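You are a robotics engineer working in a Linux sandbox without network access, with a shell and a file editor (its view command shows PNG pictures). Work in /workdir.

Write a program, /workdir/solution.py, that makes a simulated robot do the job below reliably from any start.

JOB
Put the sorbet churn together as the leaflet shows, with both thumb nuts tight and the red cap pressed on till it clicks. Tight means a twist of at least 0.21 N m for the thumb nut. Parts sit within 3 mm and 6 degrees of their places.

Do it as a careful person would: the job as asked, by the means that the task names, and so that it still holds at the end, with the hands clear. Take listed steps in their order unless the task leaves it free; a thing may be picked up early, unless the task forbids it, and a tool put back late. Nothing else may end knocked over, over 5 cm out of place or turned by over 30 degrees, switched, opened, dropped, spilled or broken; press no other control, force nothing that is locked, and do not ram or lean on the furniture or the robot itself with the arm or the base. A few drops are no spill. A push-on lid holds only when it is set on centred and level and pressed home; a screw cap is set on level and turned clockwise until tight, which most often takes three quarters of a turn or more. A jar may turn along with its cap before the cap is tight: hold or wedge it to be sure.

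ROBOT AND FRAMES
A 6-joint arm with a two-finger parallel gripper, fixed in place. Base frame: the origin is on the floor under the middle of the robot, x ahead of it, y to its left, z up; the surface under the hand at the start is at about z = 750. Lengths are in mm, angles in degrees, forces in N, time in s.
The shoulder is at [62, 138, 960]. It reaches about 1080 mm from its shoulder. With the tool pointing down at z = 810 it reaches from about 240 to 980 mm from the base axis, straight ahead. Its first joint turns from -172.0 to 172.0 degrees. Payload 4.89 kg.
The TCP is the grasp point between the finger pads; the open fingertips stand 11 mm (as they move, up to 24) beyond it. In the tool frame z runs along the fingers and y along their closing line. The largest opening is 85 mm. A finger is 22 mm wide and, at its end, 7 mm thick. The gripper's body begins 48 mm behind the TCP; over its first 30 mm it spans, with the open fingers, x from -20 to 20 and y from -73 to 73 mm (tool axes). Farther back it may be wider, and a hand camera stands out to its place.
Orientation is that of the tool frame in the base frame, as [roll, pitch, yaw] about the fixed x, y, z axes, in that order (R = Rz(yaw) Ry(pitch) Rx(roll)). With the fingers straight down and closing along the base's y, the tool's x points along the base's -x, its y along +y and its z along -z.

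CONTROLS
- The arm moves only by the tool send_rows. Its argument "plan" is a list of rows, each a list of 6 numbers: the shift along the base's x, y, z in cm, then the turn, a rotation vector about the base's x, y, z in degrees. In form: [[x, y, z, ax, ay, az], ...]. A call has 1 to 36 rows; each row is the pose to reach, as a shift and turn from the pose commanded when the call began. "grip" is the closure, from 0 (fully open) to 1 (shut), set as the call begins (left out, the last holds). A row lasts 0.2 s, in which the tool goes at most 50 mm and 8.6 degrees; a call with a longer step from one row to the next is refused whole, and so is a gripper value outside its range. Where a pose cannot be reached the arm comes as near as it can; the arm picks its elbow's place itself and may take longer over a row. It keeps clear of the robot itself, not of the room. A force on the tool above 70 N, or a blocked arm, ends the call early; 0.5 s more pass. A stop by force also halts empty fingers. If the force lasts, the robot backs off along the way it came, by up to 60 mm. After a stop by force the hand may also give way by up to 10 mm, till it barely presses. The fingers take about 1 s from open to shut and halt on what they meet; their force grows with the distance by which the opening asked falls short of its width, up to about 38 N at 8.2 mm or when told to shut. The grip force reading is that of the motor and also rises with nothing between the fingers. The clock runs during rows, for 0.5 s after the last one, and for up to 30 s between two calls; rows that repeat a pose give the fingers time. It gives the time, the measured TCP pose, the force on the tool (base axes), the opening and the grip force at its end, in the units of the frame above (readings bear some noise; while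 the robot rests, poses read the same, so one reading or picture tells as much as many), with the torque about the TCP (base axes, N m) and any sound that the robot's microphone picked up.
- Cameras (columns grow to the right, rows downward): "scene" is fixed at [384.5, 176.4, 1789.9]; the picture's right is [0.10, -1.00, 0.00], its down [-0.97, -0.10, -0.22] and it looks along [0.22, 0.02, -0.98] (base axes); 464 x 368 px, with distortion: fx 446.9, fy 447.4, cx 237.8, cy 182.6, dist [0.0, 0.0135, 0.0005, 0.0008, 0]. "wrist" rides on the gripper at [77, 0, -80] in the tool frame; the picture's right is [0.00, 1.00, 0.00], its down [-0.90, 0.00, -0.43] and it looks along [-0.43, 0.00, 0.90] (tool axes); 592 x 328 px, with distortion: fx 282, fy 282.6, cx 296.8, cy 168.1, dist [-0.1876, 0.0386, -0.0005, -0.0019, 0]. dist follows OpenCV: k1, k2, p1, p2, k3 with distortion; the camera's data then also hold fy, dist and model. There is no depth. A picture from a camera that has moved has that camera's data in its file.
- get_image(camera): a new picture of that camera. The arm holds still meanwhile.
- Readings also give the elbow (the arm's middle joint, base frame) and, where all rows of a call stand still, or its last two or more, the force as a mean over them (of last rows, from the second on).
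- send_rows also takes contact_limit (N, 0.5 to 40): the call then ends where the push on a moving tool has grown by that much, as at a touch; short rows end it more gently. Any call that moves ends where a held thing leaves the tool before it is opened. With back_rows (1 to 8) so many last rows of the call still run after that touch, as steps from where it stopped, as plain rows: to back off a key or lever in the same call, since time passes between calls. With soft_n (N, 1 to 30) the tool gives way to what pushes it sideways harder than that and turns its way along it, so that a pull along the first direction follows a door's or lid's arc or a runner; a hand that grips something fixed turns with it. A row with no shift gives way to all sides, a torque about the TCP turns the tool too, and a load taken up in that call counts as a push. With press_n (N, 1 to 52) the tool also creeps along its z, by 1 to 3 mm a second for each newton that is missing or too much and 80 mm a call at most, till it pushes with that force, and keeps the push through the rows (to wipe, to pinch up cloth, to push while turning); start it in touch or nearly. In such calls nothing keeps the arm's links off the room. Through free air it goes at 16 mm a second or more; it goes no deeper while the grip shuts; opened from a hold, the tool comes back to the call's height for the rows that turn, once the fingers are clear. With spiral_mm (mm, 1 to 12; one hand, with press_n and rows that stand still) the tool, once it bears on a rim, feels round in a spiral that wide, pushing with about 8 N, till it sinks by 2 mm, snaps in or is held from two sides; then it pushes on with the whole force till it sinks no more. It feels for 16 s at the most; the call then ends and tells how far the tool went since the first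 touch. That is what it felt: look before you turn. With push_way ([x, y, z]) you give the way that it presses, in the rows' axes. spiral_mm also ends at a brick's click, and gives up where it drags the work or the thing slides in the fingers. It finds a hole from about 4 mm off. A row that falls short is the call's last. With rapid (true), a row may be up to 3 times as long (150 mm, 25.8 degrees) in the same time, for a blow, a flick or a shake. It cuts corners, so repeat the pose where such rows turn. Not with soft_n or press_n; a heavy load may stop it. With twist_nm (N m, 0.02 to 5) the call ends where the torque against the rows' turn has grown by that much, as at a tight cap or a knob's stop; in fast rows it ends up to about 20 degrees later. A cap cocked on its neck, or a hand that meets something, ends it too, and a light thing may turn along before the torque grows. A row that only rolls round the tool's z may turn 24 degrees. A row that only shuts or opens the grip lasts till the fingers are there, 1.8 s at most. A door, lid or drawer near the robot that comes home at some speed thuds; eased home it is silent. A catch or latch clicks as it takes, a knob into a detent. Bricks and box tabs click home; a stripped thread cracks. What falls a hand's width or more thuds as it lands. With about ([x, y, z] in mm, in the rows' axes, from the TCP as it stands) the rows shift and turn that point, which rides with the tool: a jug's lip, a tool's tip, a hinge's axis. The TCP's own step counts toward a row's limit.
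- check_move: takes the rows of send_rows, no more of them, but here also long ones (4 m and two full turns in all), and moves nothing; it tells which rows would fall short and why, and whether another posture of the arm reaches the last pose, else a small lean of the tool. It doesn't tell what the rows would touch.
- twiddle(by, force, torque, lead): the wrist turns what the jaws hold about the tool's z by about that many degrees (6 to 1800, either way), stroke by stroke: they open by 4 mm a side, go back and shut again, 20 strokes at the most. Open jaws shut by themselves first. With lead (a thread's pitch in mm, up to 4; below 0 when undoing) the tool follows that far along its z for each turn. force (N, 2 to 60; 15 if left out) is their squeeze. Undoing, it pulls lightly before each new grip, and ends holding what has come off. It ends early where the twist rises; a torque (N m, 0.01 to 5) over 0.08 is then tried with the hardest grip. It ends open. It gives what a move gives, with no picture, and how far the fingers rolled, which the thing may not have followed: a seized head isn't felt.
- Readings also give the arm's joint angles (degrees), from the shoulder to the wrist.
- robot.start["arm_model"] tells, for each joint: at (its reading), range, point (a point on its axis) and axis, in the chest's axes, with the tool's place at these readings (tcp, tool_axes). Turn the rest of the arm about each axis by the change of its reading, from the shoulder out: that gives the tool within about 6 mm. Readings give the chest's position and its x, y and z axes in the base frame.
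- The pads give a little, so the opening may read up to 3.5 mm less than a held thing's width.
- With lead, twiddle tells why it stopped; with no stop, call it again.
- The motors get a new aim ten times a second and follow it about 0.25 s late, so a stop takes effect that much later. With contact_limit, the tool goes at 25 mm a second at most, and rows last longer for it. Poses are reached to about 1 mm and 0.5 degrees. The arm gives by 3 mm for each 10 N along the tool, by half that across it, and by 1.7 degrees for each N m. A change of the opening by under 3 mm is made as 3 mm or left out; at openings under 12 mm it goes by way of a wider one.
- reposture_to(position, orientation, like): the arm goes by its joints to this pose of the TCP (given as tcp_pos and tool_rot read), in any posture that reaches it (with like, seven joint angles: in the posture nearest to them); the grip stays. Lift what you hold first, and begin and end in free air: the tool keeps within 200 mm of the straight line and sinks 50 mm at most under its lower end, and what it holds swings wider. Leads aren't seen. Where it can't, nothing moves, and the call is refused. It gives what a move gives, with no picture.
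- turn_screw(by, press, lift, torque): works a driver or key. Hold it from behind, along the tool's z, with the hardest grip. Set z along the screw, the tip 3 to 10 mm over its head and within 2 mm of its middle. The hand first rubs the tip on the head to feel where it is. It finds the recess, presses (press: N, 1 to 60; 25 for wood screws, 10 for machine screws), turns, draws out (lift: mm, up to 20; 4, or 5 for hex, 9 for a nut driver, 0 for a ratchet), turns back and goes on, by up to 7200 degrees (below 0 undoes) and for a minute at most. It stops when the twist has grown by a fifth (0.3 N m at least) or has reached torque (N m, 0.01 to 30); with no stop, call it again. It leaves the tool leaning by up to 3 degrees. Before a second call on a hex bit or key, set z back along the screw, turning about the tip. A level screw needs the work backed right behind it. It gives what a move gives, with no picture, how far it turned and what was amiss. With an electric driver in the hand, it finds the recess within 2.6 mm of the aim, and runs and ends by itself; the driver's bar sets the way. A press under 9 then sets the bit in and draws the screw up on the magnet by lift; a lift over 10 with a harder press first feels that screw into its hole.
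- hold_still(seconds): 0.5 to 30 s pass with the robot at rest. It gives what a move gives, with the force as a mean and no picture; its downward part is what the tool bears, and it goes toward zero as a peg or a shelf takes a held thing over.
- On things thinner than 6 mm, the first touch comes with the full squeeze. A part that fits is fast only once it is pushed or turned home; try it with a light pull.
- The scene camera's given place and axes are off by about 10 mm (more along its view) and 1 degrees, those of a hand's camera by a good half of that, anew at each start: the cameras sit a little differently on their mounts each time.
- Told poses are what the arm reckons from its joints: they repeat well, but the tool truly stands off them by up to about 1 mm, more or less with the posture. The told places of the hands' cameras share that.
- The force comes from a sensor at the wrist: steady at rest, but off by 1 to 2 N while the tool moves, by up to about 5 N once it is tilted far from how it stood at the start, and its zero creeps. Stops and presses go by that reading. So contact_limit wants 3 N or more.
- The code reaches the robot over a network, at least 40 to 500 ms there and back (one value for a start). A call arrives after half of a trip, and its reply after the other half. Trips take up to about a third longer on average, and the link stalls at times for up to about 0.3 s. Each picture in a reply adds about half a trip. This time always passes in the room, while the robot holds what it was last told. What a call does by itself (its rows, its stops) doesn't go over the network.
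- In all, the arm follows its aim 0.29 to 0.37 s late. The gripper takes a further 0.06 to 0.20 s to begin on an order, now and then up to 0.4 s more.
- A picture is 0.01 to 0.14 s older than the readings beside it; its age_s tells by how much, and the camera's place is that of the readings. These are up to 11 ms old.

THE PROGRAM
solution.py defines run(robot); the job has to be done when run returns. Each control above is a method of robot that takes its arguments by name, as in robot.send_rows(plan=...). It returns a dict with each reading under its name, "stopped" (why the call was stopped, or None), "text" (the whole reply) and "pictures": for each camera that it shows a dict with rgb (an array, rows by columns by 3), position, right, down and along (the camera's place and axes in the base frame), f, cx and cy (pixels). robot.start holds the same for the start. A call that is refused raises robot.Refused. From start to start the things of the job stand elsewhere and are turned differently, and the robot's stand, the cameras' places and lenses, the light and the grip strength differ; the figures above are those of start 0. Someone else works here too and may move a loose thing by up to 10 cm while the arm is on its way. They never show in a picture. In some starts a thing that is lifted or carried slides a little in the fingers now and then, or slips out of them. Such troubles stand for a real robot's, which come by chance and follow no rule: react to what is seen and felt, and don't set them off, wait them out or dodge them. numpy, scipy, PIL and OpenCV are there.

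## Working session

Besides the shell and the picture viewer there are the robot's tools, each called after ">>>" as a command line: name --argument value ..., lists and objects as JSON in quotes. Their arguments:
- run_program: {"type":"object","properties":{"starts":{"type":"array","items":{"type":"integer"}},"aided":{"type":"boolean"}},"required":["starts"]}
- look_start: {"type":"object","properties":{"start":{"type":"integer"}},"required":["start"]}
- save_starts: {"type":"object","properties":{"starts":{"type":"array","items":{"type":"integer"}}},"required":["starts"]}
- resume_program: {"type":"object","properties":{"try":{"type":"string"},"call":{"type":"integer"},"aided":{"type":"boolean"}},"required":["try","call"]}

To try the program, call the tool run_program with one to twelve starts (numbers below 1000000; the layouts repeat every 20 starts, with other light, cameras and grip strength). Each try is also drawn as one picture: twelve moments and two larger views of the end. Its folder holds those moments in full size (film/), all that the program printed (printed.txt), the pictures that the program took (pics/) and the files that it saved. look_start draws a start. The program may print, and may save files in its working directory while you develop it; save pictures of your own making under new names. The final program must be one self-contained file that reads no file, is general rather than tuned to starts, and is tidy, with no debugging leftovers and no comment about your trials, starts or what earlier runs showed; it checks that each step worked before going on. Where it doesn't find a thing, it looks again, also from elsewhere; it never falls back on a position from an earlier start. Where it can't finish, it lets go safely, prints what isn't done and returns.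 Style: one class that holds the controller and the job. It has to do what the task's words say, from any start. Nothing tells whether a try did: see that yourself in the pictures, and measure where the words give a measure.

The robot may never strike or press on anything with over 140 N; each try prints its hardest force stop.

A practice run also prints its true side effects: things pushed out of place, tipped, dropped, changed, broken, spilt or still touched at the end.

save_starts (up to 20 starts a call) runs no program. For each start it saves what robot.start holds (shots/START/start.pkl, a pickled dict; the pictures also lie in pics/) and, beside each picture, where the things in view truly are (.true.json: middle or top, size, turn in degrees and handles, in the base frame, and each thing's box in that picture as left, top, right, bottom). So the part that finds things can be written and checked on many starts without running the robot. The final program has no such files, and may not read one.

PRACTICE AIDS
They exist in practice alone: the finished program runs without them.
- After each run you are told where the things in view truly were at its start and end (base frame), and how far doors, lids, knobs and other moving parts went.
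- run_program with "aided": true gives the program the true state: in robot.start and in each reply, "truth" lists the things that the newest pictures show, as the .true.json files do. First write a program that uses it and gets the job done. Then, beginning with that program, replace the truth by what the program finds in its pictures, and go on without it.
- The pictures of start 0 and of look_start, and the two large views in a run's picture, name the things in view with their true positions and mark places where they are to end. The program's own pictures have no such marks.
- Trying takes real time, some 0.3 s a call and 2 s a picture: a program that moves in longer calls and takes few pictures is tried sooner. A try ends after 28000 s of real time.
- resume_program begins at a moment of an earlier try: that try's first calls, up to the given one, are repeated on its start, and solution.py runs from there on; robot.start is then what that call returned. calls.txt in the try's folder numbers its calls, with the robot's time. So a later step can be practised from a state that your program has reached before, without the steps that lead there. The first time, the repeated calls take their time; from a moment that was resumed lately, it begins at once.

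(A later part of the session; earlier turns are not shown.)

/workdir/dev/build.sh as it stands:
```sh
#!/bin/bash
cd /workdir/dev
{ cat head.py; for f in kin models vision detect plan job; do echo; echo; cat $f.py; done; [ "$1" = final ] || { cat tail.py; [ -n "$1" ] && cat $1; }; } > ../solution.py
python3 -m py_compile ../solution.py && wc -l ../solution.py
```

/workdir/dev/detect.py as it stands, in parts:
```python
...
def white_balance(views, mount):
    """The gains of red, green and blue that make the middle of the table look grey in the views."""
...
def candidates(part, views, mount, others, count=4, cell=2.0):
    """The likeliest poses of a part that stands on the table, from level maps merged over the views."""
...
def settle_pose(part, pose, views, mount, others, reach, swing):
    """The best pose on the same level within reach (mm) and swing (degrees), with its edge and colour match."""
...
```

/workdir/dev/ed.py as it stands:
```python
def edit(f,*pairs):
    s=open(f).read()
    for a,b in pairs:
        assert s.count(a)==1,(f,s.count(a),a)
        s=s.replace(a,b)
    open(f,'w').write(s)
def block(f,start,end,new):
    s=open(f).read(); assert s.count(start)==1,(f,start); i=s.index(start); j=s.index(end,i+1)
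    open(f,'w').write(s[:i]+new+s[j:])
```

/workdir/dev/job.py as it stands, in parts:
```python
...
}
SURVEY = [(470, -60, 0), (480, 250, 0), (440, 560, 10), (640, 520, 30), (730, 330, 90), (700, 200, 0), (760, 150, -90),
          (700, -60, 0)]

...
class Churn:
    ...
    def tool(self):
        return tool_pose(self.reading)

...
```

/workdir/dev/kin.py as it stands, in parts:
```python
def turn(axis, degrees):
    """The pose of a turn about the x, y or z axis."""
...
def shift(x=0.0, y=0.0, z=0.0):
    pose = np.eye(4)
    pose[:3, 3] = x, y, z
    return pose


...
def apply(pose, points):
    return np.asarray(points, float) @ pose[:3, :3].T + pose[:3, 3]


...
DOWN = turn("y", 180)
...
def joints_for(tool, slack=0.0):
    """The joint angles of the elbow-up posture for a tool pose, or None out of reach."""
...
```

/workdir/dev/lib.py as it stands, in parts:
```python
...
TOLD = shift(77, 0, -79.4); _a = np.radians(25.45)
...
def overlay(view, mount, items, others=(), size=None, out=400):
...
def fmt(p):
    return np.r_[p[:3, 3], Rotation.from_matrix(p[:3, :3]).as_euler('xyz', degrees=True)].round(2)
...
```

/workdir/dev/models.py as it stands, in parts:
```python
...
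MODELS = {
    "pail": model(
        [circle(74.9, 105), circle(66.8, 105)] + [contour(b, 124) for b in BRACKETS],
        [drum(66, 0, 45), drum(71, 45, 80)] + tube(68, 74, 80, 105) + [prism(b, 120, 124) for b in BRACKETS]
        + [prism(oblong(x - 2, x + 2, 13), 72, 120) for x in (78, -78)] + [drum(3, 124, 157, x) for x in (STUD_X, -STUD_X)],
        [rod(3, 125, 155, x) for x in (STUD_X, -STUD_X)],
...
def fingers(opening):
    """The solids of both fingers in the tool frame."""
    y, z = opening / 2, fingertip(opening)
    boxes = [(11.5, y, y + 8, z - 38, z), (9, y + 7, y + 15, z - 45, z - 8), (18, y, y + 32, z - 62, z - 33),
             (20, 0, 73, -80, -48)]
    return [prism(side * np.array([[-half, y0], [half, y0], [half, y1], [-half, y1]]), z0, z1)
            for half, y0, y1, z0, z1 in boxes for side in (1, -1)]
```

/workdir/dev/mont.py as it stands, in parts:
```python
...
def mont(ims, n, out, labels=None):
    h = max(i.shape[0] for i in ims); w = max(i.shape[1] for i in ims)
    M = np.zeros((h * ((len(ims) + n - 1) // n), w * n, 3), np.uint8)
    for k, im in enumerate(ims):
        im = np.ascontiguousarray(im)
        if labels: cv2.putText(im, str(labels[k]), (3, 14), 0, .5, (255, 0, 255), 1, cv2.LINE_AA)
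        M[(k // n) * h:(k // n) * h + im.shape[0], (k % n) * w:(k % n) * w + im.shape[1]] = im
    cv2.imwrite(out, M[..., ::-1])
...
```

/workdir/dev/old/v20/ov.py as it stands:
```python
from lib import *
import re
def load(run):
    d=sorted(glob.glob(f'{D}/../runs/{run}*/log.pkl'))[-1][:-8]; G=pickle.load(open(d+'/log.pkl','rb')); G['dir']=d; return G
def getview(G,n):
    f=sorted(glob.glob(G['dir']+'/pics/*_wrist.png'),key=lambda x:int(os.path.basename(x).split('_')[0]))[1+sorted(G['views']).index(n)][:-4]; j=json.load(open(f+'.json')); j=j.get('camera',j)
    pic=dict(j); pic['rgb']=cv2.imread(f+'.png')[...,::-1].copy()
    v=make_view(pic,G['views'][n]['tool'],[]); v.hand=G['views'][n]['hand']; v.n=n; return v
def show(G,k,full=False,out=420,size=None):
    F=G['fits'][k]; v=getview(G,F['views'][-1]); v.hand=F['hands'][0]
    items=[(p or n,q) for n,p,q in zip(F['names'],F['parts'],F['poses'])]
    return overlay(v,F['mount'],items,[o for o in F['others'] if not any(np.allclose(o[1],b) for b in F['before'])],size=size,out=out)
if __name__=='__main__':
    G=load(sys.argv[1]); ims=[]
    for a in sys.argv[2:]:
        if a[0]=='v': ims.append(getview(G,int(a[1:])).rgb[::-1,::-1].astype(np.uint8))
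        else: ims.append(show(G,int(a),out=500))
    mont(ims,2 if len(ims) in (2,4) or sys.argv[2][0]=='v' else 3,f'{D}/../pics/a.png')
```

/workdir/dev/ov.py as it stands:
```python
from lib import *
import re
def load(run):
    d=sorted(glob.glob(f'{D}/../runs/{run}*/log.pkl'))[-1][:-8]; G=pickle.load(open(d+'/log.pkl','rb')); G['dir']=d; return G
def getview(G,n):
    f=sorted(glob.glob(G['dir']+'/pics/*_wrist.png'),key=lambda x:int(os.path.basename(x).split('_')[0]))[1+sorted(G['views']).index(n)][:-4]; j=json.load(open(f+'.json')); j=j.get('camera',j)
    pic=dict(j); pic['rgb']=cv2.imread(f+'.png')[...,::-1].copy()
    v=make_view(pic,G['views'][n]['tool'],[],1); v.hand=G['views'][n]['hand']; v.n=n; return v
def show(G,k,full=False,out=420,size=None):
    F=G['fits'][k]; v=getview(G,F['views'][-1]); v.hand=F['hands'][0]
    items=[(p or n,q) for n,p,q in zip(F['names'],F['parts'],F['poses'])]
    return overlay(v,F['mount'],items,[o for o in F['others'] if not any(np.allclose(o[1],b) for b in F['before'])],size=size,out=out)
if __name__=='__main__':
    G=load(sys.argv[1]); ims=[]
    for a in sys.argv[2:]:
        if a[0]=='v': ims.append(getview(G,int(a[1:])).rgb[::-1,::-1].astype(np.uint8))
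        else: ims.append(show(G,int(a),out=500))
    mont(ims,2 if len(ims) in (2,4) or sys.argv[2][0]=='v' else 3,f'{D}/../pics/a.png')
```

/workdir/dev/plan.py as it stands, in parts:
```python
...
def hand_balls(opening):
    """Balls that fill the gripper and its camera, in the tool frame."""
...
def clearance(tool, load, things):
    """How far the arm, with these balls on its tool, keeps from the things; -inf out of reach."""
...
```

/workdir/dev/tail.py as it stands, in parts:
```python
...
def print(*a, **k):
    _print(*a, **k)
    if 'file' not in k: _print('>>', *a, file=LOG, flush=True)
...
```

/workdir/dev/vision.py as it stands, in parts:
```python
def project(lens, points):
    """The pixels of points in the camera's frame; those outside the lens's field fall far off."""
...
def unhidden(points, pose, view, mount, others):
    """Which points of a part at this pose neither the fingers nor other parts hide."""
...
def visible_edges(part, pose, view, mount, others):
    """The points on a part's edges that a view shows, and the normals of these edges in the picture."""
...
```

```bash
cd /workdir/dev && for r in 027_start2 026_start2 020_start42; do grep -E '^(fit[0-9]+ (dasher)|== (close|calib))' ../runs/$r/log.txt | sed -E 's/ 750.0 0.0 0.0//; s/ d=[^ ]*//' | cut -c1-90 | sed '/calib/q' | paste -sd'|'; done; cat > t31.py <<'EOF'
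from ov import *
G=load('027_start2'); F=next(F for F in G['fits'] if F['names']==['dasher']); vs=[getview(G,n) for n in F['views']]; g=white_balance(vs,F['mount'])
for v in vs: v.rgb*=g
part=MODELS['dasher']; print([fmt(c)[[0,1,5]].round() for c in candidates(part,vs,F['mount'],F['others'],6)])
p=shift(907.3,501,750)@turn('z',65)
print([ (v.n,len(visible_edges(part,p,v,F['mount'],F['others'])[0])) for v in vs], settle_pose(part,p,vs,F['mount'],F['others'],2,2)[1:])
mont([overlay(v,F['mount'],[('dasher',p)],F['others'],out=220) for v in vs if len(visible_edges(part,p,v,F['mount'],F['others'])[0])>30],4,'../pics/a.png')
EOF
python3 t31.py | sed 's/array//g; s/np.float64//g'
```

```text
fit34 dasher v[13, 15, 17] 865.8 361.6 67.4 s=0.14|fit35 dasher v[13, 15, 17] 585.5 90.1 87.1 s=0.10|fit36 dasher v[13, 15, 17] 579.6 142.6 16.6 s=0.08|== close_views|== close_views|== close_views|fit83 dasher v[34, 36, 38] 907.3 501.3 64.9 s=0.55|fit84 dasher v[34, 36, 38] 895.5 485.3 48.6 s=0.21|fit85 dasher v[34, 36, 38] 874.0 521.7 62.7 s=0.16|== calibrate
fit34 dasher v[13, 15, 17] 867.6 360.4 80.3 s=0.11|fit35 dasher v[13, 15, 17] 586.6 91.9 84.3 s=0.10|fit36 dasher v[13, 15, 17] 580.0 141.2 16.5 s=0.08|fit80 dasher v[29, 31, 33] 907.4 501.3 65.0 s=0.56|fit81 dasher v[29, 31, 33] 895.9 485.2 47.1 s=0.22|fit82 dasher v[29, 31, 33] 873.6 520.8 64.2 s=0.16|== calibrate
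fit34 dasher v[12, 14, 16] 882.6 470.1 59.6 s=0.20|fit35 dasher v[12, 14, 16] 868.9 354.4 86.4 s=0.11|fit36 dasher v[12, 14, 16] 574.7 159.9 22.4 s=0.08|fit80 dasher v[28, 30, 32] 907.3 501.9 65.2 s=0.59|fit81 dasher v[28, 30, 32] 895.6 489.2 38.5 s=0.25|fit82 dasher v[28, 30, 32] 928.7 528.2 47.8 s=0.25|== calibrate
[([866., 364.,  67.]), ([586.,  94.,  86.]), ([580., 142.,  14.]), ([578., 164.,  33.]), ([902., 338.,  52.]), ([688., -48.,   0.])]
[(3, 0), (5, 0), (7, 35), (9, 165), (11, 82), (13, 109), (15, 0), (17, 107)] ((0.6074472250478046), np.float32(0.8303903))
```

View /workdir/pics/a.png

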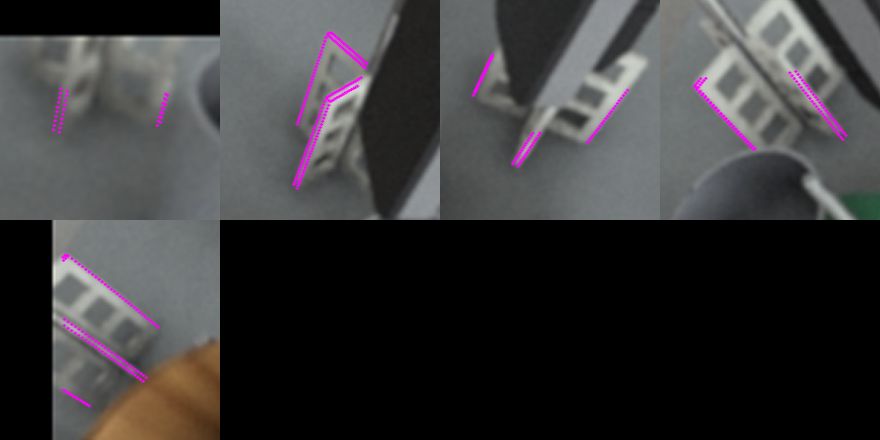

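```bash
cd /workdir/dev && cat > t32.py <<'EOF'
from ov import *
G=load('027_start2'); v0=getview(G,3); v0.hand=fingers(85)
xs,ys=range(960,420,-60),range(700,-240,-60)
pts=np.array([(x+dx,y+dy,750+z) for x in xs for y in ys for dx,dy in ((20,0),(-20,0),(0,20),(0,-20)) for z in (10,80)],float)
def cov(st):
    v0.tool=shift(st[0],st[1],1045)@turn('z',st[2])@DOWN
    d=np.linalg.norm(pts-(v0.tool@TOLD)[:3,3],axis=1)
    return (unhidden(pts,np.eye(4),v0,TOLD,[])*np.clip(380/d,0,1)**2).reshape(len(xs),len(ys),-1).min(2)
tot=sum(cov(s) for s in SURVEY); print((tot*10).astype(int))
lf=[('leaflet',turn('z',0)@shift(x,y,750)@turn('x',90)) for x,y in ((760,60),(760,250))]
res=[]
for s in product(range(600,881,40),range(380,661,40),range(-180,180,30)):
    T=shift(s[0],s[1],1045)@turn('z',s[2])@DOWN
    if joints_for(T) is not None and clearance(T,hand_balls(85),lf)>20: res.append((np.minimum(tot+cov(s),2.0)[:3,:8].sum(),s,joints_for(T)[[2,5]].round()))
print(sorted(res,key=lambda r:-r[0])[:6], np.minimum(tot,2.0)[:3,:8].sum())
EOF
python3 t32.py | sed 's/array//g; s/np.float64//g'
```

```text
[[ 2  4  4  0  8  6 11 17 17 13 12 12  5  5  5  0]
 [ 4  8  5  0  0 10 17 19 20 15 14 13  6  6 11  3]
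 [ 5 14 16 17 12 21 19 27 28 23 16 15 20 18 17  4]
 [ 6 11 22 24 26 28 33 34 35 30 37 28 27 25 23 16]
 [14 17 24 26 26 28 32 37 38 36 26 31 29 27 25 11]
 [16 23 25 33 24 29 43 49 42 37 27 32 36 33 30 12]
 [14 24 27 28 30 26 26 27 33 29 16 29 20 19 11  0]
 [14 21 23 24 21 22 27 28 27 22 22 21 15 14 13  8]
 [15 17 15 15 22 23 23 28 35 23 23 22 21 15  9  8]]
[((36.623670286827476), (800, 380, -30), ([29., 48.])), ((36.29255993936873), (760, 460, -30), ([25., 54.])), ((36.073889659267984), (760, 420, -30), ([36., 52.])), ((36.06358129467948), (760, 460, 60), ([ 25., -36.])), ((35.871504770390786), (800, 380, 60), ([ 29., -42.])), ((35.7666971178165), (760, 380, -30), ([43., 49.]))] 24.903986494806457
```

```bash
cd /workdir/dev && python3 - <<'EOF'
from ed import *
edit('job.py',('''(640, 520, 30), (730, 330, 90), (700, 200, 0), (760, 150, -90),
          (700, -60, 0)]''','''(640, 520, 30), (760, 430, -30), (730, 330, 90), (700, 200, 0),
          (760, 150, -90), (700, -60, 0)]'''))
EOF
./build.sh
```

```text
1505 ../solution.py
```

>>> run_program --starts '[77,80,81,82,83,84]'

```text
start 77: the program ran to its end; ended at 1151 s after 405 calls; force stops 0; side effects: none; picture: runs/030_start77/film.png
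truly, at the start (base frame, mm): churn pail middle [697.0, 107.0, 828.0], turned -92.0 degrees; churn canister middle [847.0, 334.0, 800.0], turned -101.0 degrees; churn dasher middle [724.0, 334.0, 825.0], turned -46.0 degrees; canister lid middle [685.0, 456.0, 762.0], turned 84.0 degrees; gear bridge middle [568.0, 192.0, 773.0], turned -99.0 degrees; large gear middle [799.0, -57.0, 760.0], turned 98.0 degrees; small gear middle [564.0, -98.0, 778.0], turned -139.0 degrees; churn crank middle [673.0, -168.0, 772.0], turned 106.0 degrees; thumb nut middle [546.0, -4.0, 758.0], turned -153.0 degrees; thumb nut middle [603.0, -36.0, 758.0], turned 172.0 degrees; shaft cap middle [724.0, -24.0, 757.0], turned -119.0 degrees
truly, at the end (base frame, mm): churn pail middle [697.0, 107.0, 828.0], turned -92.0 degrees; churn canister middle [697.0, 107.0, 814.0], turned -119.0 degrees; canister lid middle [698.0, 107.0, 869.0], turned 52.0 degrees; gear bridge middle [697.0, 108.0, 898.0], turned 88.0 degrees; large gear middle [698.0, 107.0, 901.0], turned 178.0 degrees; small gear middle [699.0, 153.0, 919.0], turned 178.0 degrees; churn crank middle [700.0, 180.0, 949.0], turned 88.0 degrees; thumb nut middle [693.0, 19.0, 899.0], turned -161.0 degrees; thumb nut middle [700.0, 195.0, 899.0], turned -130.0 degrees; shaft cap middle [698.0, 107.0, 918.0], turned 68.0 degrees
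The churn is put together.

start 80: the program ran to its end; ended at 1209 s after 486 calls; force stops 0; side effects: none; picture: runs/030_start80/film.png
truly, at the start (base frame, mm): churn pail middle [718.0, 169.0, 828.0], turned -103.0 degrees; churn canister middle [870.0, 458.0, 800.0], turned 85.0 degrees; churn dasher middle [755.0, 528.0, 825.0], turned -158.0 degrees; canister lid middle [673.0, 366.0, 762.0], turned 34.0 degrees; gear bridge middle [574.0, 157.0, 773.0], turned -92.0 degrees; large gear middle [682.0, -49.0, 760.0], turned 3.0 degrees; small gear middle [789.0, -105.0, 778.0], turned -37.0 degrees; churn crank middle [592.0, -31.0, 772.0], turned 3.0 degrees; thumb nut middle [537.0, 357.0, 758.0], turned -152.0 degrees; thumb nut middle [576.0, -120.0, 758.0], turned -70.0 degrees; shaft cap middle [516.0, 202.0, 757.0], turned 96.0 degrees
truly, at the end (base frame, mm): churn pail middle [718.0, 169.0, 828.0], turned -103.0 degrees; churn canister middle [718.0, 170.0, 814.0], turned -168.0 degrees; canister lid middle [719.0, 170.0, 869.0], turned 24.0 degrees; gear bridge middle [718.0, 169.0, 898.0], turned 77.0 degrees; large gear middle [718.0, 169.0, 901.0], turned 77.0 degrees; small gear middle [728.0, 212.0, 919.0], turned -103.0 degrees; churn crank middle [735.0, 239.0, 949.0], turned 77.0 degrees; thumb nut middle [738.0, 255.0, 899.0], turned -145.0 degrees; thumb nut middle [698.0, 83.0, 899.0], turned -3.0 degrees; shaft cap middle [718.0, 169.0, 918.0], turned 82.0 degrees
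Trying again: the lid has slipped out of the fingers.
Trying again: the large gear has slipped out of the fingers.
Trying again: the small gear has slipped out of the fingers.
The churn is put together.

start 81: the program ran to its end; ended at 1212 s after 450 calls; force stops 0; side effects: none; picture: runs/030_start81/film.png
truly, at the start (base frame, mm): churn pail middle [673.0, 206.0, 828.0], turned -88.0 degrees; churn canister middle [597.0, 510.0, 800.0], turned -11.0 degrees; churn dasher middle [805.0, 491.0, 825.0], turned -148.0 degrees; canister lid middle [583.0, 384.0, 762.0], turned -66.0 degrees; gear bridge middle [532.0, 169.0, 773.0], turned -76.0 degrees; large gear middle [710.0, -66.0, 760.0], turned 20.0 degrees; small gear middle [531.0, -124.0, 778.0], turned -18.0 degrees; churn crank middle [622.0, -6.0, 772.0], turned -67.0 degrees; thumb nut middle [594.0, -80.0, 758.0], turned 102.0 degrees; thumb nut middle [513.0, -13.0, 758.0], turned 169.0 degrees; shaft cap middle [484.0, -84.0, 757.0], turned -177.0 degrees; leaflet middle [891.0, 91.0, 883.0], turned -89.0 degrees
truly, at the end (base frame, mm): churn pail middle [673.0, 206.0, 828.0], turned -88.0 degrees; churn canister middle [674.0, 206.0, 814.0], turned -39.0 degrees; canister lid middle [674.0, 206.0, 869.0], turned -94.0 degrees; gear bridge middle [674.0, 206.0, 898.0], turned 92.0 degrees; large gear middle [673.0, 206.0, 901.0], turned 92.0 degrees; small gear middle [672.0, 251.0, 919.0], turned 93.0 degrees; churn crank middle [670.0, 278.0, 949.0], turned 93.0 degrees; thumb nut middle [677.0, 118.0, 899.0], turned -3.0 degrees; thumb nut middle [670.0, 294.0, 899.0], turned -136.0 degrees; shaft cap middle [674.0, 206.0, 918.0], turned -114.0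 degrees; leaflet middle [891.0, 91.0, 883.0], turned -89.0 degrees
Trying again: the large gear has slipped out of the fingers.
Trying again: the large gear has slipped out of the fingers.
The churn is put together.

start 82: the program ran to its end; ended at 1058 s after 408 calls; force stops 0; side effects: none; picture: runs/030_start82/film.png
truly, at the start (base frame, mm): churn pail middle [767.0, 278.0, 828.0], turned -90.0 degrees; churn canister middle [779.0, 437.0, 800.0], turned 175.0 degrees; churn dasher middle [907.0, 502.0, 825.0], turned 65.0 degrees; canister lid middle [629.0, 497.0, 762.0], turned -101.0 degrees; gear bridge middle [652.0, 289.0, 773.0], turned -89.0 degrees; large gear middle [709.0, 46.0, 760.0], turned -68.0 degrees; small gear middle [883.0, 363.0, 778.0], turned -36.0 degrees; churn crank middle [600.0, 42.0, 772.0], turned -51.0 degrees; thumb nut middle [595.0, 153.0, 758.0], turned -51.0 degrees; thumb nut middle [684.0, -65.0, 758.0], turned -82.0 degrees; shaft cap middle [802.0, -1.0, 757.0], turned -61.0 degrees
truly, at the end (base frame, mm): churn pail middle [766.0, 278.0, 828.0], turned -89.0 degrees; churn canister middle [766.0, 278.0, 814.0], turned 147.0 degrees; canister lid middle [766.0, 278.0, 869.0], turned -113.0 degrees; gear bridge middle [767.0, 279.0, 898.0], turned -89.0 degrees; large gear middle [767.0, 278.0, 901.0], turned -89.0 degrees; small gear middle [768.0, 234.0, 919.0], turned -179.0 degrees; churn crank middle [769.0, 207.0, 949.0], turned -89.0 degrees; thumb nut middle [765.0, 366.0, 899.0], turned -8.0 degrees; thumb nut middle [768.0, 190.0, 899.0], turned -9.0 degrees; shaft cap middle [767.0, 278.0, 918.0], turned -44.0 degrees
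The churn is put together.

start 83: the program ran to its end; ended at 1307 s after 471 calls; force stops 0; side effects: none; picture: runs/030_start83/film.png
truly, at the start (base frame, mm): churn pail middle [681.0, 290.0, 828.0], turned -176.0 degrees; churn canister middle [816.0, 518.0, 800.0], turned 178.0 degrees; churn dasher middle [663.0, 551.0, 825.0], turned -122.0 degrees; canister lid middle [545.0, 508.0, 762.0], turned 163.0 degrees; gear bridge middle [514.0, 293.0, 773.0], turned -84.0 degrees; large gear middle [746.0, 137.0, 760.0], turned -86.0 degrees; small gear middle [592.0, 14.0, 778.0], turned 120.0 degrees; churn crank middle [650.0, 144.0, 772.0], turned 127.0 degrees; thumb nut middle [534.0, 75.0, 758.0], turned 177.0 degrees; thumb nut middle [658.0, 23.0, 758.0], turned -91.0 degrees; shaft cap middle [483.0, 32.0, 757.0], turned 117.0 degrees
truly, at the end (base frame, mm): churn pail middle [681.0, 290.0, 828.0], turned -176.0 degrees; churn canister middle [681.0, 291.0, 814.0], turned -88.0 degrees; canister lid middle [681.0, 291.0, 869.0], turned 147.0 degrees; gear bridge middle [681.0, 290.0, 898.0], turned 4.0 degrees; large gear middle [681.0, 291.0, 901.0], turned -86.0 degrees; small gear middle [725.0, 293.0, 919.0], turned 95.0 degrees; churn crank middle [752.0, 296.0, 949.0], turned 5.0 degrees; thumb nut middle [594.0, 284.0, 899.0], turned 173.0 degrees; thumb nut middle [769.0, 296.0, 899.0], turned -127.0 degrees; shaft cap middle [681.0, 291.0, 918.0], turned 152.0 degrees
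Trying again: the bridge is not where it was.
Trying again: the bridge has slipped out of the fingers.
Trying again: the nut has slipped out of the fingers.
The churn is put together.

start 84: the program ran to its end; ended at 1217 s after 388 calls; force stops 0; side effects: none; picture: runs/030_start84/film.png
truly, at the start (base frame, mm): churn pail middle [703.0, 271.0, 828.0], turned 103.0 degrees; churn canister middle [846.0, 532.0, 800.0], turned -122.0 degrees; churn dasher middle [690.0, 524.0, 825.0], turned 85.0 degrees; canister lid middle [531.0, 512.0, 762.0], turned -15.0 degrees; gear bridge middle [555.0, 314.0, 773.0], turned -82.0 degrees; large gear middle [712.0, 50.0, 760.0], turned -170.0 degrees; small gear middle [559.0, -34.0, 778.0], turned -93.0 degrees; churn crank middle [481.0, 224.0, 772.0], turned 106.0 degrees; thumb nut middle [549.0, 43.0, 758.0], turned -48.0 degrees; thumb nut middle [476.0, 417.0, 758.0], turned 37.0 degrees; shaft cap middle [481.0, 69.0, 757.0], turned -6.0 degrees
truly, at the end (base frame, mm): churn pail middle [703.0, 272.0, 828.0], turned 104.0 degrees; churn canister middle [703.0, 272.0, 814.0], turned -4.0 degrees; canister lid middle [702.0, 272.0, 869.0], turned -31.0 degrees; gear bridge middle [703.0, 273.0, 898.0], turned 104.0 degrees; large gear middle [702.0, 273.0, 901.0], turned -77.0 degrees; small gear middle [692.0, 316.0, 919.0], turned 15.0 degrees; churn crank middle [685.0, 342.0, 949.0], turned 105.0 degrees; thumb nut middle [724.0, 186.0, 899.0], turned -117.0 degrees; thumb nut middle [683.0, 357.0, 899.0], turned 62.0 degrees; shaft cap middle [702.0, 273.0, 918.0], turned 24.0 degrees
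The churn is put together.
```

```bash
cd /workdir/dev && for r in 029_start78 030_start80 030_start81 030_start83; do grep -B3 'slipped' ../runs/$r/log.txt | grep -E '^#|^>>' | sed -E 's/ t[0-9.]+//; s/ r=.* w=/ w=/; s/: the held.*//; s/Trying again: //; s/ has slipped.*//; s/\[[^]]*\]//' | cut -c1-80 | paste -sd' ' | sed 's/>> the \([a-z ]*\) #/=\1\n#/g'; done
```

```text
#80 6r  p=698.0,455.4,898.1 w=10.1 joints allow a turn about the tool's z of: [1 #81 14r  p=703.7,457.9,1045.1 w=0.0 joints allow a turn about the tool's z of: [ =dasher
#279 6r  p=565.5,103.5,804.5 w=14.0 joints allow a turn about the tool's z of: [ >> the large gear
#116 6r  p=671.8,367.2,805.8 w=26.0 joints allow a turn about the tool's z of: [ #117 12r  p=672.6,367.4,956.6 w=16.0 joints allow a turn about the tool's z of:  =lid
#311 6r  p=682.5,-48.1,804.1 w=23.6 joints allow a turn about the tool's z of: [ #312 17r  p=717.1,46.3,966.0 w=13.6 joints allow a turn about the tool's z of: [ =large gear
#407 6r  p=789.3,-103.0,808.8 w=18.4 joints allow a turn about the tool's z of:  #408 16r  p=789.0,-68.9,965.6 w=7.7 joints allow a turn about the tool's z of: [ >> the small gear
#278 6r  p=704.1,8.7,803.8 w=23.6 joints allow a turn about the tool's z of: [17 #279 11r  p=704.7,8.7,953.6 w=14.0 joints allow a turn about the tool's z of: [1 =large gear
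#309 6r  p=702.9,19.4,804.2 w=23.6 joints allow a turn about the tool's z of: [1 #310 13r  p=708.5,52.1,961.6 w=14.0 joints allow a turn about the tool's z of: [ >> the large gear
#190 20r  p=469.2,219.1,966.4 w=36.0 joints allow a turn about the tool's z of:  #191 14r  p=639.4,337.1,966.7 w=26.4 joints allow a turn about the tool's z of:  =bridge
#258 6r  p=658.0,23.4,798.4 w=27.9 joints allow a turn about the tool's z of: [1 #259 17r  p=661.0,22.8,933.9 w=18.3 joints allow a turn about the tool's z of: [ >> the nut
```

>>> run_program --starts '[85,86,87,88,89,90,91,92,93,94,95,96]'

```text
start 85: the program ran to its end; ended at 1119 s after 426 calls; force stops 0; side effects: none; picture: runs/031_start85/film.png
truly, at the start (base frame, mm): churn pail middle [625.0, 310.0, 828.0], turned -90.0 degrees; churn canister middle [624.0, 499.0, 800.0], turned -78.0 degrees; churn dasher middle [769.0, 633.0, 825.0], turned 61.0 degrees; canister lid middle [490.0, 595.0, 762.0], turned 19.0 degrees; gear bridge middle [489.0, 366.0, 773.0], turned -79.0 degrees; large gear middle [479.0, 97.0, 760.0], turned -167.0 degrees; small gear middle [658.0, 149.0, 778.0], turned -5.0 degrees; churn crank middle [690.0, 50.0, 772.0], turned -89.0 degrees; thumb nut middle [571.0, 119.0, 758.0], turned 159.0 degrees; thumb nut middle [488.0, 186.0, 758.0], turned -104.0 degrees; shaft cap middle [579.0, 65.0, 757.0], turned 72.0 degrees; leaflet middle [852.0, 162.0, 883.0], turned -87.0 degrees
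truly, at the end (base frame, mm): churn pail middle [625.0, 310.0, 828.0], turned -90.0 degrees; churn canister middle [625.0, 311.0, 814.0], turned -93.0 degrees; canister lid middle [625.0, 311.0, 869.0], turned -10.0 degrees; gear bridge middle [625.0, 310.0, 898.0], turned -89.0 degrees; large gear middle [624.0, 311.0, 901.0], turned -88.0 degrees; small gear middle [625.0, 265.0, 919.0], turned -179.0 degrees; churn crank middle [626.0, 238.0, 949.0], turned -89.0 degrees; thumb nut middle [624.0, 398.0, 899.0], turned -161.0 degrees; thumb nut middle [625.0, 222.0, 899.0], turned -54.0 degrees; shaft cap middle [624.0, 311.0, 918.0], turned 103.0 degrees; leaflet middle [852.0, 162.0, 883.0], turned -87.0 degrees
Trying again: the small gear has slipped out of the fingers.
Trying again: the arm was stopped: stopped in row 7: the held thing left the tool; the commanded pose is now the measured one.
The churn is put together.

start 86: the program ran to its end; ended at 1121 s after 406 calls; force stops 0; side effects: none; picture: runs/031_start86/film.png
truly, at the start (base frame, mm): churn pail middle [703.0, 380.0, 828.0], turned -91.0 degrees; churn canister middle [747.0, 568.0, 800.0], turned -105.0 degrees; churn dasher middle [723.0, 687.0, 825.0], turned 81.0 degrees; canister lid middle [633.0, 578.0, 762.0], turned 91.0 degrees; gear bridge middle [574.0, 294.0, 773.0], turned -96.0 degrees; large gear middle [567.0, 79.0, 760.0], turned -64.0 degrees; small gear middle [837.0, 470.0, 778.0], turned 97.0 degrees; churn crank middle [738.0, 73.0, 772.0], turned -5.0 degrees; thumb nut middle [834.0, 115.0, 758.0], turned -43.0 degrees; thumb nut middle [646.0, 106.0, 758.0], turned 121.0 degrees; shaft cap middle [817.0, 326.0, 757.0], turned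 6.0 degrees
truly, at the end (base frame, mm): churn pail middle [703.0, 380.0, 828.0], turned -91.0 degrees; churn canister middle [703.0, 380.0, 814.0], turned -138.0 degrees; canister lid middle [703.0, 380.0, 869.0], turned 75.0 degrees; gear bridge middle [703.0, 381.0, 898.0], turned -91.0 degrees; large gear middle [703.0, 380.0, 901.0], turned -1.0 degrees; small gear middle [702.0, 335.0, 919.0], turned -90.0 degrees; churn crank middle [702.0, 308.0, 949.0], turned -90.0 degrees; thumb nut middle [704.0, 468.0, 899.0], turned -6.0 degrees; thumb nut middle [702.0, 292.0, 899.0], turned 172.0 degrees; shaft cap middle [703.0, 380.0, 918.0], turned 35.0 degrees
Trying again: the canister is not where it was.
The churn is put together.

start 87: the program ran to its end; ended at 377 s after 139 calls; force stops 0; side effects: none; picture: runs/031_start87/film.png
truly, at the start (base frame, mm): churn pail middle [815.0, 281.0, 828.0], turned -90.0 degrees; churn canister middle [968.0, 491.0, 800.0], turned -22.0 degrees; churn dasher middle [646.0, 280.0, 825.0], turned 158.0 degrees; canister lid middle [765.0, 472.0, 762.0], turned -13.0 degrees; gear bridge middle [625.0, -37.0, 773.0], turned 86.0 degrees; large gear middle [849.0, 103.0, 760.0], turned 92.0 degrees; small gear middle [727.0, -50.0, 778.0], turned 83.0 degrees; churn crank middle [735.0, 124.0, 772.0], turned -172.0 degrees; thumb nut middle [708.0, 43.0, 758.0], turned -72.0 degrees; thumb nut middle [728.0, -133.0, 758.0], turned -179.0 degrees; shaft cap middle [864.0, -16.0, 757.0], turned -57.0 degrees
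truly, at the end (base frame, mm): churn pail middle [815.0, 281.0, 828.0], turned -90.0 degrees; churn canister middle [816.0, 281.0, 814.0], turned -29.0 degrees; churn dasher middle [646.0, 280.0, 825.0], turned 158.0 degrees; canister lid middle [765.0, 472.0, 762.0], turned -13.0 degrees; gear bridge middle [625.0, -37.0, 773.0], turned 86.0 degrees; large gear middle [849.0, 103.0, 760.0], turned 92.0 degrees; small gear middle [727.0, -50.0, 778.0], turned 83.0 degrees; churn crank middle [735.0, 124.0, 772.0], turned -172.0 degrees; thumb nut middle [708.0, 43.0, 758.0], turned -72.0 degrees; thumb nut middle [728.0, -133.0, 758.0], turned -179.0 degrees; shaft cap middle [864.0, -16.0, 757.0], turned -57.0 degrees
Trying again: the canister has slipped out of the fingers.
Trying again: the canister has slipped out of the fingers.
Not done: the canister is not to be seen. Not fitted: bridge, lid, large gear, crank, cap, canister, dasher, nut, nut, small gear.

start 88: the program ran to its end; ended at 1165 s after 420 calls; force stops 0; side effects: none; picture: runs/031_start88/film.png
truly, at the start (base frame, mm): churn pail middle [804.0, 375.0, 828.0], turned -84.0 degrees; churn canister middle [898.0, 554.0, 800.0], turned -120.0 degrees; churn dasher middle [771.0, 666.0, 825.0], turned -80.0 degrees; canister lid middle [637.0, 606.0, 762.0], turned -96.0 degrees; gear bridge middle [613.0, 315.0, 773.0], turned 100.0 degrees; large gear middle [810.0, 187.0, 760.0], turned -83.0 degrees; small gear middle [711.0, 136.0, 778.0], turned -15.0 degrees; churn crank middle [592.0, 111.0, 772.0], turned -96.0 degrees; thumb nut middle [679.0, 484.0, 758.0], turned 62.0 degrees; thumb nut middle [844.0, 10.0, 758.0], turned 37.0 degrees; shaft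 cap middle [880.0, 233.0, 757.0], turned 12.0 degrees
truly, at the end (base frame, mm): churn pail middle [803.0, 375.0, 828.0], turned -84.0 degrees; churn canister middle [803.0, 376.0, 814.0], turned -42.0 degrees; canister lid middle [803.0, 376.0, 869.0], turned -105.0 degrees; gear bridge middle [803.0, 376.0, 898.0], turned 96.0 degrees; large gear middle [803.0, 377.0, 901.0], turned 5.0 degrees; small gear middle [734.0, 472.0, 762.0], turned -85.0 degrees; churn crank middle [592.0, 111.0, 772.0], turned -96.0 degrees; thumb nut middle [794.0, 463.0, 899.0], turned 115.0 degrees; thumb nut middle [813.0, 288.0, 899.0], turned 57.0 degrees; shaft cap middle [803.0, 377.0, 918.0], turned -163.0 degrees
Trying again: the small gear has slipped out of the fingers.
Not done: the small gear is not to be seen. Not fitted: crank, small gear.

start 89: the program ran to its end; ended at 250 s after 96 calls; force stops 0; side effects: none; picture: runs/031_start89/film.png
truly, at the start (base frame, mm): churn pail middle [752.0, 377.0, 828.0], turned -93.0 degrees; churn canister middle [768.0, 543.0, 800.0], turned 92.0 degrees; churn dasher middle [878.0, 552.0, 825.0], turned 64.0 degrees; canister lid middle [573.0, 645.0, 762.0], turned 57.0 degrees; gear bridge middle [577.0, 465.0, 773.0], turned -113.0 degrees; large gear middle [600.0, 231.0, 760.0], turned -78.0 degrees; small gear middle [621.0, 66.0, 778.0], turned 145.0 degrees; churn crank middle [728.0, 42.0, 772.0], turned 175.0 degrees; thumb nut middle [806.0, 129.0, 758.0], turned -100.0 degrees; thumb nut middle [742.0, 195.0, 758.0], turned -26.0 degrees; shaft cap middle [739.0, 108.0, 757.0], turned 28.0 degrees
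truly, at the end (base frame, mm): churn pail middle [752.0, 377.0, 828.0], turned -93.0 degrees; churn canister middle [752.0, 377.0, 814.0], turned 59.0 degrees; churn dasher middle [909.0, 629.0, 786.0], turned -118.0 degrees; canister lid middle [573.0, 645.0, 762.0], turned 57.0 degrees; gear bridge middle [577.0, 465.0, 773.0], turned -113.0 degrees; large gear middle [600.0, 231.0, 760.0], turned -78.0 degrees; small gear middle [621.0, 66.0, 778.0], turned 145.0 degrees; churn crank middle [728.0, 42.0, 772.0], turned 175.0 degrees; thumb nut middle [806.0, 129.0, 758.0], turned -100.0 degrees; thumb nut middle [742.0, 195.0, 758.0], turned -26.0 degrees; shaft cap middle [739.0, 108.0, 757.0], turned 28.0 degrees
Trying again: the dasher has slipped out of the fingers.
Not done: the fallen dasher cannot be gripped where it stands. Not fitted: bridge, lid, large gear, crank, cap, fallen dasher, nut, nut, small gear.

start 90: the program ran to its end; ended at 1172 s after 431 calls; force stops 0; side effects: none; picture: runs/031_start90/film.png
truly, at the start (base frame, mm): churn pail middle [725.0, 232.0, 828.0], turned -163.0 degrees; churn canister middle [769.0, 423.0, 800.0], turned 95.0 degrees; churn dasher middle [675.0, 560.0, 825.0], turned -34.0 degrees; canister lid middle [566.0, 400.0, 762.0], turned -166.0 degrees; gear bridge middle [532.0, 143.0, 773.0], turned -90.0 degrees; large gear middle [772.0, 63.0, 760.0], turned -105.0 degrees; small gear middle [676.0, 9.0, 778.0], turned 72.0 degrees; churn crank middle [803.0, -43.0, 772.0], turned 74.0 degrees; thumb nut middle [672.0, 393.0, 758.0], turned 140.0 degrees; thumb nut middle [711.0, -52.0, 758.0], turned 47.0 degrees; shaft cap middle [810.0, -128.0, 757.0], turned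 -146.0 degrees
truly, at the end (base frame, mm): churn pail middle [725.0, 232.0, 828.0], turned -163.0 degrees; churn canister middle [725.0, 233.0, 814.0], turned 82.0 degrees; canister lid middle [724.0, 233.0, 869.0], turned -179.0 degrees; gear bridge middle [726.0, 233.0, 898.0], turned -164.0 degrees; large gear middle [725.0, 232.0, 901.0], turned -72.0 degrees; small gear middle [683.0, 220.0, 919.0], turned 106.0 degrees; churn crank middle [656.0, 213.0, 949.0], turned -164.0 degrees; thumb nut middle [810.0, 257.0, 899.0], turned 66.0 degrees; thumb nut middle [641.0, 207.0, 899.0], turned 22.0 degrees; shaft cap middle [725.0, 232.0, 918.0], turned -128.0 degrees
Trying again: the fingers missed the nut.
The churn is put together.

start 91: the program ran to its end; ended at 1033 s after 361 calls; force stops 0; side effects: none; picture: runs/031_start91/film.png
truly, at the start (base frame, mm): churn pail middle [740.0, 214.0, 828.0], turned 14.0 degrees; churn canister middle [825.0, 390.0, 800.0], turned -145.0 degrees; churn dasher middle [766.0, 523.0, 825.0], turned -143.0 degrees; canister lid middle [604.0, 405.0, 762.0], turned -52.0 degrees; gear bridge middle [582.0, 223.0, 773.0], turned -90.0 degrees; large gear middle [797.0, -35.0, 760.0], turned 140.0 degrees; small gear middle [556.0, 85.0, 778.0], turned 91.0 degrees; churn crank middle [670.0, -7.0, 772.0], turned 67.0 degrees; thumb nut middle [530.0, 145.0, 758.0], turned 17.0 degrees; thumb nut middle [593.0, -97.0, 758.0], turned -138.0 degrees; shaft cap middle [565.0, -26.0, 757.0], turned 39.0 degrees
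truly, at the end (base frame, mm): churn pail middle [740.0, 214.0, 828.0], turned 13.0 degrees; churn canister middle [740.0, 214.0, 814.0], turned -146.0 degrees; canister lid middle [740.0, 215.0, 869.0], turned -81.0 degrees; gear bridge middle [740.0, 214.0, 898.0], turned -167.0 degrees; large gear middle [740.0, 215.0, 901.0], turned -167.0 degrees; small gear middle [696.0, 204.0, 919.0], turned 103.0 degrees; churn crank middle [670.0, 199.0, 949.0], turned -167.0 degrees; thumb nut middle [826.0, 234.0, 899.0], turned 0.0 degrees; thumb nut middle [654.0, 194.0, 899.0], turned -150.0 degrees; shaft cap middle [740.0, 214.0, 918.0], turned 53.0 degrees
The churn is put together.

start 92: the program ran to its end; ended at 1085 s after 383 calls; force stops 0; side effects: none; picture: runs/031_start92/film.png
truly, at the start (base frame, mm): churn pail middle [648.0, 136.0, 828.0], turned -5.0 degrees; churn canister middle [672.0, 281.0, 800.0], turned 90.0 degrees; churn dasher middle [809.0, 379.0, 825.0], turned -172.0 degrees; canister lid middle [544.0, 366.0, 762.0], turned -144.0 degrees; gear bridge middle [486.0, 184.0, 773.0], turned -87.0 degrees; large gear middle [493.0, -109.0, 760.0], turned 98.0 degrees; small gear middle [668.0, -142.0, 778.0], turned -173.0 degrees; churn crank middle [773.0, -11.0, 772.0], turned 80.0 degrees; thumb nut middle [603.0, -90.0, 758.0], turned 72.0 degrees; thumb nut middle [528.0, -9.0, 758.0], turned 134.0 degrees; shaft cap middle [718.0, -27.0, 757.0], turned 19.0 degrees
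truly, at the end (base frame, mm): churn pail middle [648.0, 136.0, 828.0], turned -6.0 degrees; churn canister middle [648.0, 136.0, 814.0], turned 88.0 degrees; canister lid middle [649.0, 136.0, 869.0], turned -178.0 degrees; gear bridge middle [647.0, 136.0, 898.0], turned 174.0 degrees; large gear middle [649.0, 136.0, 901.0], turned 84.0 degrees; small gear middle [603.0, 141.0, 919.0], turned 175.0 degrees; churn crank middle [576.0, 143.0, 949.0], turned 175.0 degrees; thumb nut middle [735.0, 127.0, 899.0], turned 77.0 degrees; thumb nut middle [560.0, 145.0, 899.0], turned 128.0 degrees; shaft cap middle [648.0, 136.0, 918.0], turned 43.0 degrees
Trying again: the canister has slipped out of the fingers.
The churn is put together.

start 93: the program ran to its end; ended at 1121 s after 436 calls; force stops 0; side effects: none; picture: runs/031_start93/film.png
truly, at the start (base frame, mm): churn pail middle [796.0, 131.0, 828.0], turned -83.0 degrees; churn canister middle [908.0, 350.0, 800.0], turned 57.0 degrees; churn dasher middle [677.0, 482.0, 825.0], turned 7.0 degrees; canister lid middle [754.0, 344.0, 762.0], turned -133.0 degrees; gear bridge middle [576.0, 231.0, 773.0], turned 96.0 degrees; large gear middle [817.0, -46.0, 760.0], turned -113.0 degrees; small gear middle [839.0, -148.0, 778.0], turned 111.0 degrees; churn crank middle [697.0, -100.0, 772.0], turned -93.0 degrees; thumb nut middle [672.0, 33.0, 758.0], turned 179.0 degrees; thumb nut middle [646.0, 287.0, 758.0], turned -54.0 degrees; shaft cap middle [665.0, 95.0, 757.0], turned 86.0 degrees
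truly, at the end (base frame, mm): churn pail middle [796.0, 131.0, 828.0], turned -83.0 degrees; churn canister middle [797.0, 132.0, 814.0], turned 154.0 degrees; canister lid middle [796.0, 131.0, 869.0], turned -141.0 degrees; gear bridge middle [796.0, 132.0, 898.0], turned -83.0 degrees; large gear middle [796.0, 132.0, 901.0], turned -82.0 degrees; small gear middle [802.0, 87.0, 919.0], turned 97.0 degrees; churn crank middle [806.0, 60.0, 949.0], turned -83.0 degrees; thumb nut middle [806.0, 44.0, 899.0], turned 72.0 degrees; thumb nut middle [785.0, 218.0, 899.0], turned -156.0 degrees; shaft cap middle [796.0, 132.0, 918.0], turned -147.0 degrees
Trying again: the bridge has slipped out of the fingers.
Trying again: the small gear has slipped out of the fingers.
The churn is put together.

start 94: the program ran to its end; ended at 1419 s after 574 calls; force stops 0; side effects: none; picture: runs/031_start94/film.png
truly, at the start (base frame, mm): churn pail middle [716.0, 288.0, 828.0], turned 1.0 degrees; churn canister middle [905.0, 478.0, 800.0], turned -101.0 degrees; churn dasher middle [599.0, 509.0, 825.0], turned 175.0 degrees; canister lid middle [762.0, 466.0, 762.0], turned 163.0 degrees; gear bridge middle [550.0, 301.0, 773.0], turned 81.0 degrees; large gear middle [767.0, 75.0, 760.0], turned -36.0 degrees; small gear middle [532.0, -26.0, 778.0], turned 45.0 degrees; churn crank middle [730.0, -26.0, 772.0], turned 121.0 degrees; thumb nut middle [600.0, 50.0, 758.0], turned 76.0 degrees; thumb nut middle [657.0, 163.0, 758.0], turned -4.0 degrees; shaft cap middle [581.0, -77.0, 757.0], turned -160.0 degrees
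truly, at the end (base frame, mm): churn pail middle [716.0, 288.0, 828.0], turned 0.0 degrees; churn canister middle [716.0, 288.0, 814.0], turned 49.0 degrees; canister lid middle [715.0, 288.0, 869.0], turned 153.0 degrees; gear bridge middle [715.0, 288.0, 898.0], turned 0.0 degrees; large gear middle [715.0, 288.0, 901.0], turned 1.0 degrees; small gear middle [760.0, 288.0, 919.0], turned 89.0 degrees; churn crank middle [733.0, 288.0, 949.0], turned 179.0 degrees; thumb nut middle [628.0, 288.0, 899.0], turned 78.0 degrees; thumb nut middle [804.0, 288.0, 899.0], turned 36.0 degrees
Trying again: the dasher has slipped out of the fingers.
Trying again: the fallen dasher is hard to get at.
Trying again: the lid is not where it was.
Trying again: the nut has slipped out of the fingers.
Trying again: the large gear has slipped out of the fingers.
The churn is put together.

start 95: the program ran to its end; ended at 1045 s after 359 calls; force stops 0; side effects: none; picture: runs/031_start95/film.png
truly, at the start (base frame, mm): churn pail middle [727.0, 276.0, 828.0], turned -91.0 degrees; churn canister middle [890.0, 422.0, 800.0], turned 77.0 degrees; churn dasher middle [825.0, 549.0, 825.0], turned -106.0 degrees; canister lid middle [672.0, 506.0, 762.0], turned -31.0 degrees; gear bridge middle [540.0, 233.0, 773.0], turned -89.0 degrees; large gear middle [733.0, 107.0, 760.0], turned 80.0 degrees; small gear middle [666.0, -13.0, 778.0], turned -62.0 degrees; churn crank middle [594.0, 116.0, 772.0], turned -94.0 degrees; thumb nut middle [541.0, -11.0, 758.0], turned 32.0 degrees; thumb nut middle [601.0, -14.0, 758.0], turned 179.0 degrees; shaft cap middle [599.0, -74.0, 757.0], turned -110.0 degrees
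truly, at the end (base frame, mm): churn pail middle [727.0, 277.0, 828.0], turned -91.0 degrees; churn canister middle [727.0, 277.0, 814.0], turned 166.0 degrees; canister lid middle [727.0, 277.0, 869.0], turned -47.0 degrees; gear bridge middle [728.0, 276.0, 898.0], turned -90.0 degrees; large gear middle [728.0, 277.0, 901.0], turned -1.0 degrees; small gear middle [728.0, 232.0, 919.0], turned 0.0 degrees; churn crank middle [728.0, 205.0, 949.0], turned -89.0 degrees; thumb nut middle [728.0, 365.0, 899.0], turned 103.0 degrees; thumb nut middle [726.0, 189.0, 899.0], turned -101.0 degrees; shaft cap middle [728.0, 277.0, 918.0], turned -66.0 degrees
The churn is put together.

start 96: the program ran to its end; ended at 1094 s after 385 calls; force stops 0; side effects: none; picture: runs/031_start96/film.png
truly, at the start (base frame, mm): churn pail middle [719.0, 273.0, 828.0], turned -88.0 degrees; churn canister middle [886.0, 438.0, 800.0], turned -158.0 degrees; churn dasher middle [701.0, 459.0, 825.0], turned 40.0 degrees; canister lid middle [558.0, 519.0, 762.0], turned -94.0 degrees; gear bridge middle [567.0, 336.0, 773.0], turned -112.0 degrees; large gear middle [649.0, 15.0, 760.0], turned -4.0 degrees; small gear middle [824.0, 60.0, 778.0], turned 174.0 degrees; churn crank middle [529.0, -42.0, 772.0], turned -59.0 degrees; thumb nut middle [523.0, 173.0, 758.0], turned 60.0 degrees; thumb nut middle [605.0, 168.0, 758.0], turned 11.0 degrees; shaft cap middle [752.0, -77.0, 757.0], turned -104.0 degrees
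truly, at the end (base frame, mm): churn pail middle [719.0, 273.0, 828.0], turned -87.0 degrees; churn canister middle [720.0, 273.0, 814.0], turned -66.0 degrees; canister lid middle [720.0, 273.0, 869.0], turned -110.0 degrees; gear bridge middle [720.0, 273.0, 898.0], turned -87.0 degrees; large gear middle [720.0, 274.0, 901.0], turned 92.0 degrees; small gear middle [722.0, 228.0, 919.0], turned 92.0 degrees; churn crank middle [724.0, 201.0, 949.0], turned -88.0 degrees; thumb nut middle [723.0, 185.0, 899.0], turned -37.0 degrees; thumb nut middle [715.0, 361.0, 899.0], turned -6.0 degrees; shaft cap middle [720.0, 274.0, 918.0], turned -49.0 degrees
Trying again: the fingers missed the lid.
The churn is put together.
```

```bash
cd /workdir/dev && for r in 031_start87 031_start88 031_start89 031_start85; do grep -B2 -E 'slipped|arm was' ../runs/$r/log.txt | grep -E '^#|^>>' | sed -E 's/ t[0-9.]+//; s/ r=.* w=/ w=/; s/ joints allow[^|]*//; s/: the held.*//; s/Trying again: //; s/ has slipped.*//' | cut -c1-110 ; done; grep 'fallen dasher v' ../runs/031_start89/log.txt | cut -c1-120; ls ../runs/031_start89/film | tail -4; python3 - <<'EOF'
from ov import *
ims=[]
for run,p in (('031_start89',(909,629,780)),('031_start88',(734,472,762))):
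    G=load(run); mount=G['fits'][-1]['mount']; c=[]
    for n in sorted(G['views'])[-27 if '88' in run else -9:]:
        v=getview(G,n); q=apply(inv(v.tool@mount),p)
        if unhidden(np.array([p],float),np.eye(4),v,mount,[o for o in G['fits'][-1]['others'] if o[0]=='pail'])[0]:
            px=project(v.lens,q); s=250/((230 if '89' in run else 130)*282/q[2]); c.append((np.linalg.norm(q),cv2.warpAffine(v.rgb,np.array([[s,0,125-s*px[0]],[0,s,125-s*px[1]]]),(250,250),flags=cv2.INTER_CUBIC).clip(0,255).astype(np.uint8)))
    c=[x[1] for x in sorted(c,key=lambda x:x[0])][:4]; ims+=c+[c[0]*0]*(4-len(c))
mont(ims,4,'../pics/a.png')
EOF
```

```text
#42 18r[-126.3,-248.9,159.9,0.1,-0.2,74.8]  p=944.3,477.6,997.1 w=70.4| stopped in row 4
>> the canister
#83 20r[0.0,0.0,-23.9,0.0,0.0,0.0] {'contact_limit': 4} p=812.2,280.9,962.8 w=79.5
#84 20r[0.0,0.0,-23.9,0.0,0.0,0.0] {'contact_limit': 4} p=811.5,281.3,947.0 w=70.4| stopped in row 14
>> the canister
#351 3r[0.4,-0.1,-0.3,-0.1,0.1,0.1]  p=806.7,402.6,968.9 w=18.7
#352 3r[0.4,-0.2,-0.2,-0.1,0.1,0.1]  p=803.3,401.3,962.8 w=8.5| heard: thud | stopped in row 3
>> the small gear
#76 13r[-125.0,-225.6,159.9,0.2,-0.1,23.2]  p=838.8,521.5,1051.5 w=0.0| stopped in row 5
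>> the dasher
#316 6r[0.0,0.0,20.0,0.0,0.0,0.0]  p=658.2,148.5,810.5 w=12.8
>> the small gear
#342 8r[200.0,-40.0,0.0,0.0,0.0,20.0]  p=598.2,590.2,1045.0 w=8.8| heard: thud | stopped in row 7
>> the arm was stopped: stopped in row 7
fit148 fallen dasher v[91, 93, 95] 906.7 605.8 750.0 0.0 0.0 64.1 d=-3.3,1.8,0.0,0.0,0.0,-3.8 s=0.32
fit149 fallen dasher v[91, 93, 95] 894.8 585.1 750.0 0.0 0.0 64.2 d=-1.2,1.1,0.0,0.0,0.0,0.2 s=0.36
fit150 fallen dasher v[91, 93, 95] 922.6 623.0 750.0 0.0 0.0 68.9 d=0.6,-0.0,0.0,0.0,0.0,-0.1 s=0.30
fit151 fallen dasher v[91, 93, 95] 885.1 617.5 750.0 0.0 0.0 51.6 d=-0.9,0.5,0.0,0.0,0.0,-0.7 s=0.32
fit152 fallen dasher v[91, 93, 95] 894.5 585.3 750.0 0.0 0.0 64.5 d=-0.3,0.2,0.0,0.0,0.0,0.3 s=0.37
fit153 fallen dasher v[91, 93, 95] 887.2 620.4 750.0 0.0 0.0 51.7 d=-0.9,-0.0,0.0,0.0,0.0,-0.8 s=0.30
fit154 fallen dasher v[91, 93, 95] 906.3 606.6 750.0 0.0 0.0 63.4 d=-0.4,0.8,0.0,0.0,0.0,-0.7 s=0.33
fit155 fallen dasher v[91, 93, 95] 921.8 622.9 750.0 0.0 0.0 68.3 d=0.2,-0.1,0.0,0.0,0.0,-0.6 s=0.30
fit156 fallen dasher v[91, 93, 95] 894.5 585.4 750.0 0.0 0.0 64.5 d=0.0,0.2,0.0,0.0,0.0,-0.0 s=0.37
08_161s.png
09_193s.png
10_218s.png
11_250s.png
```

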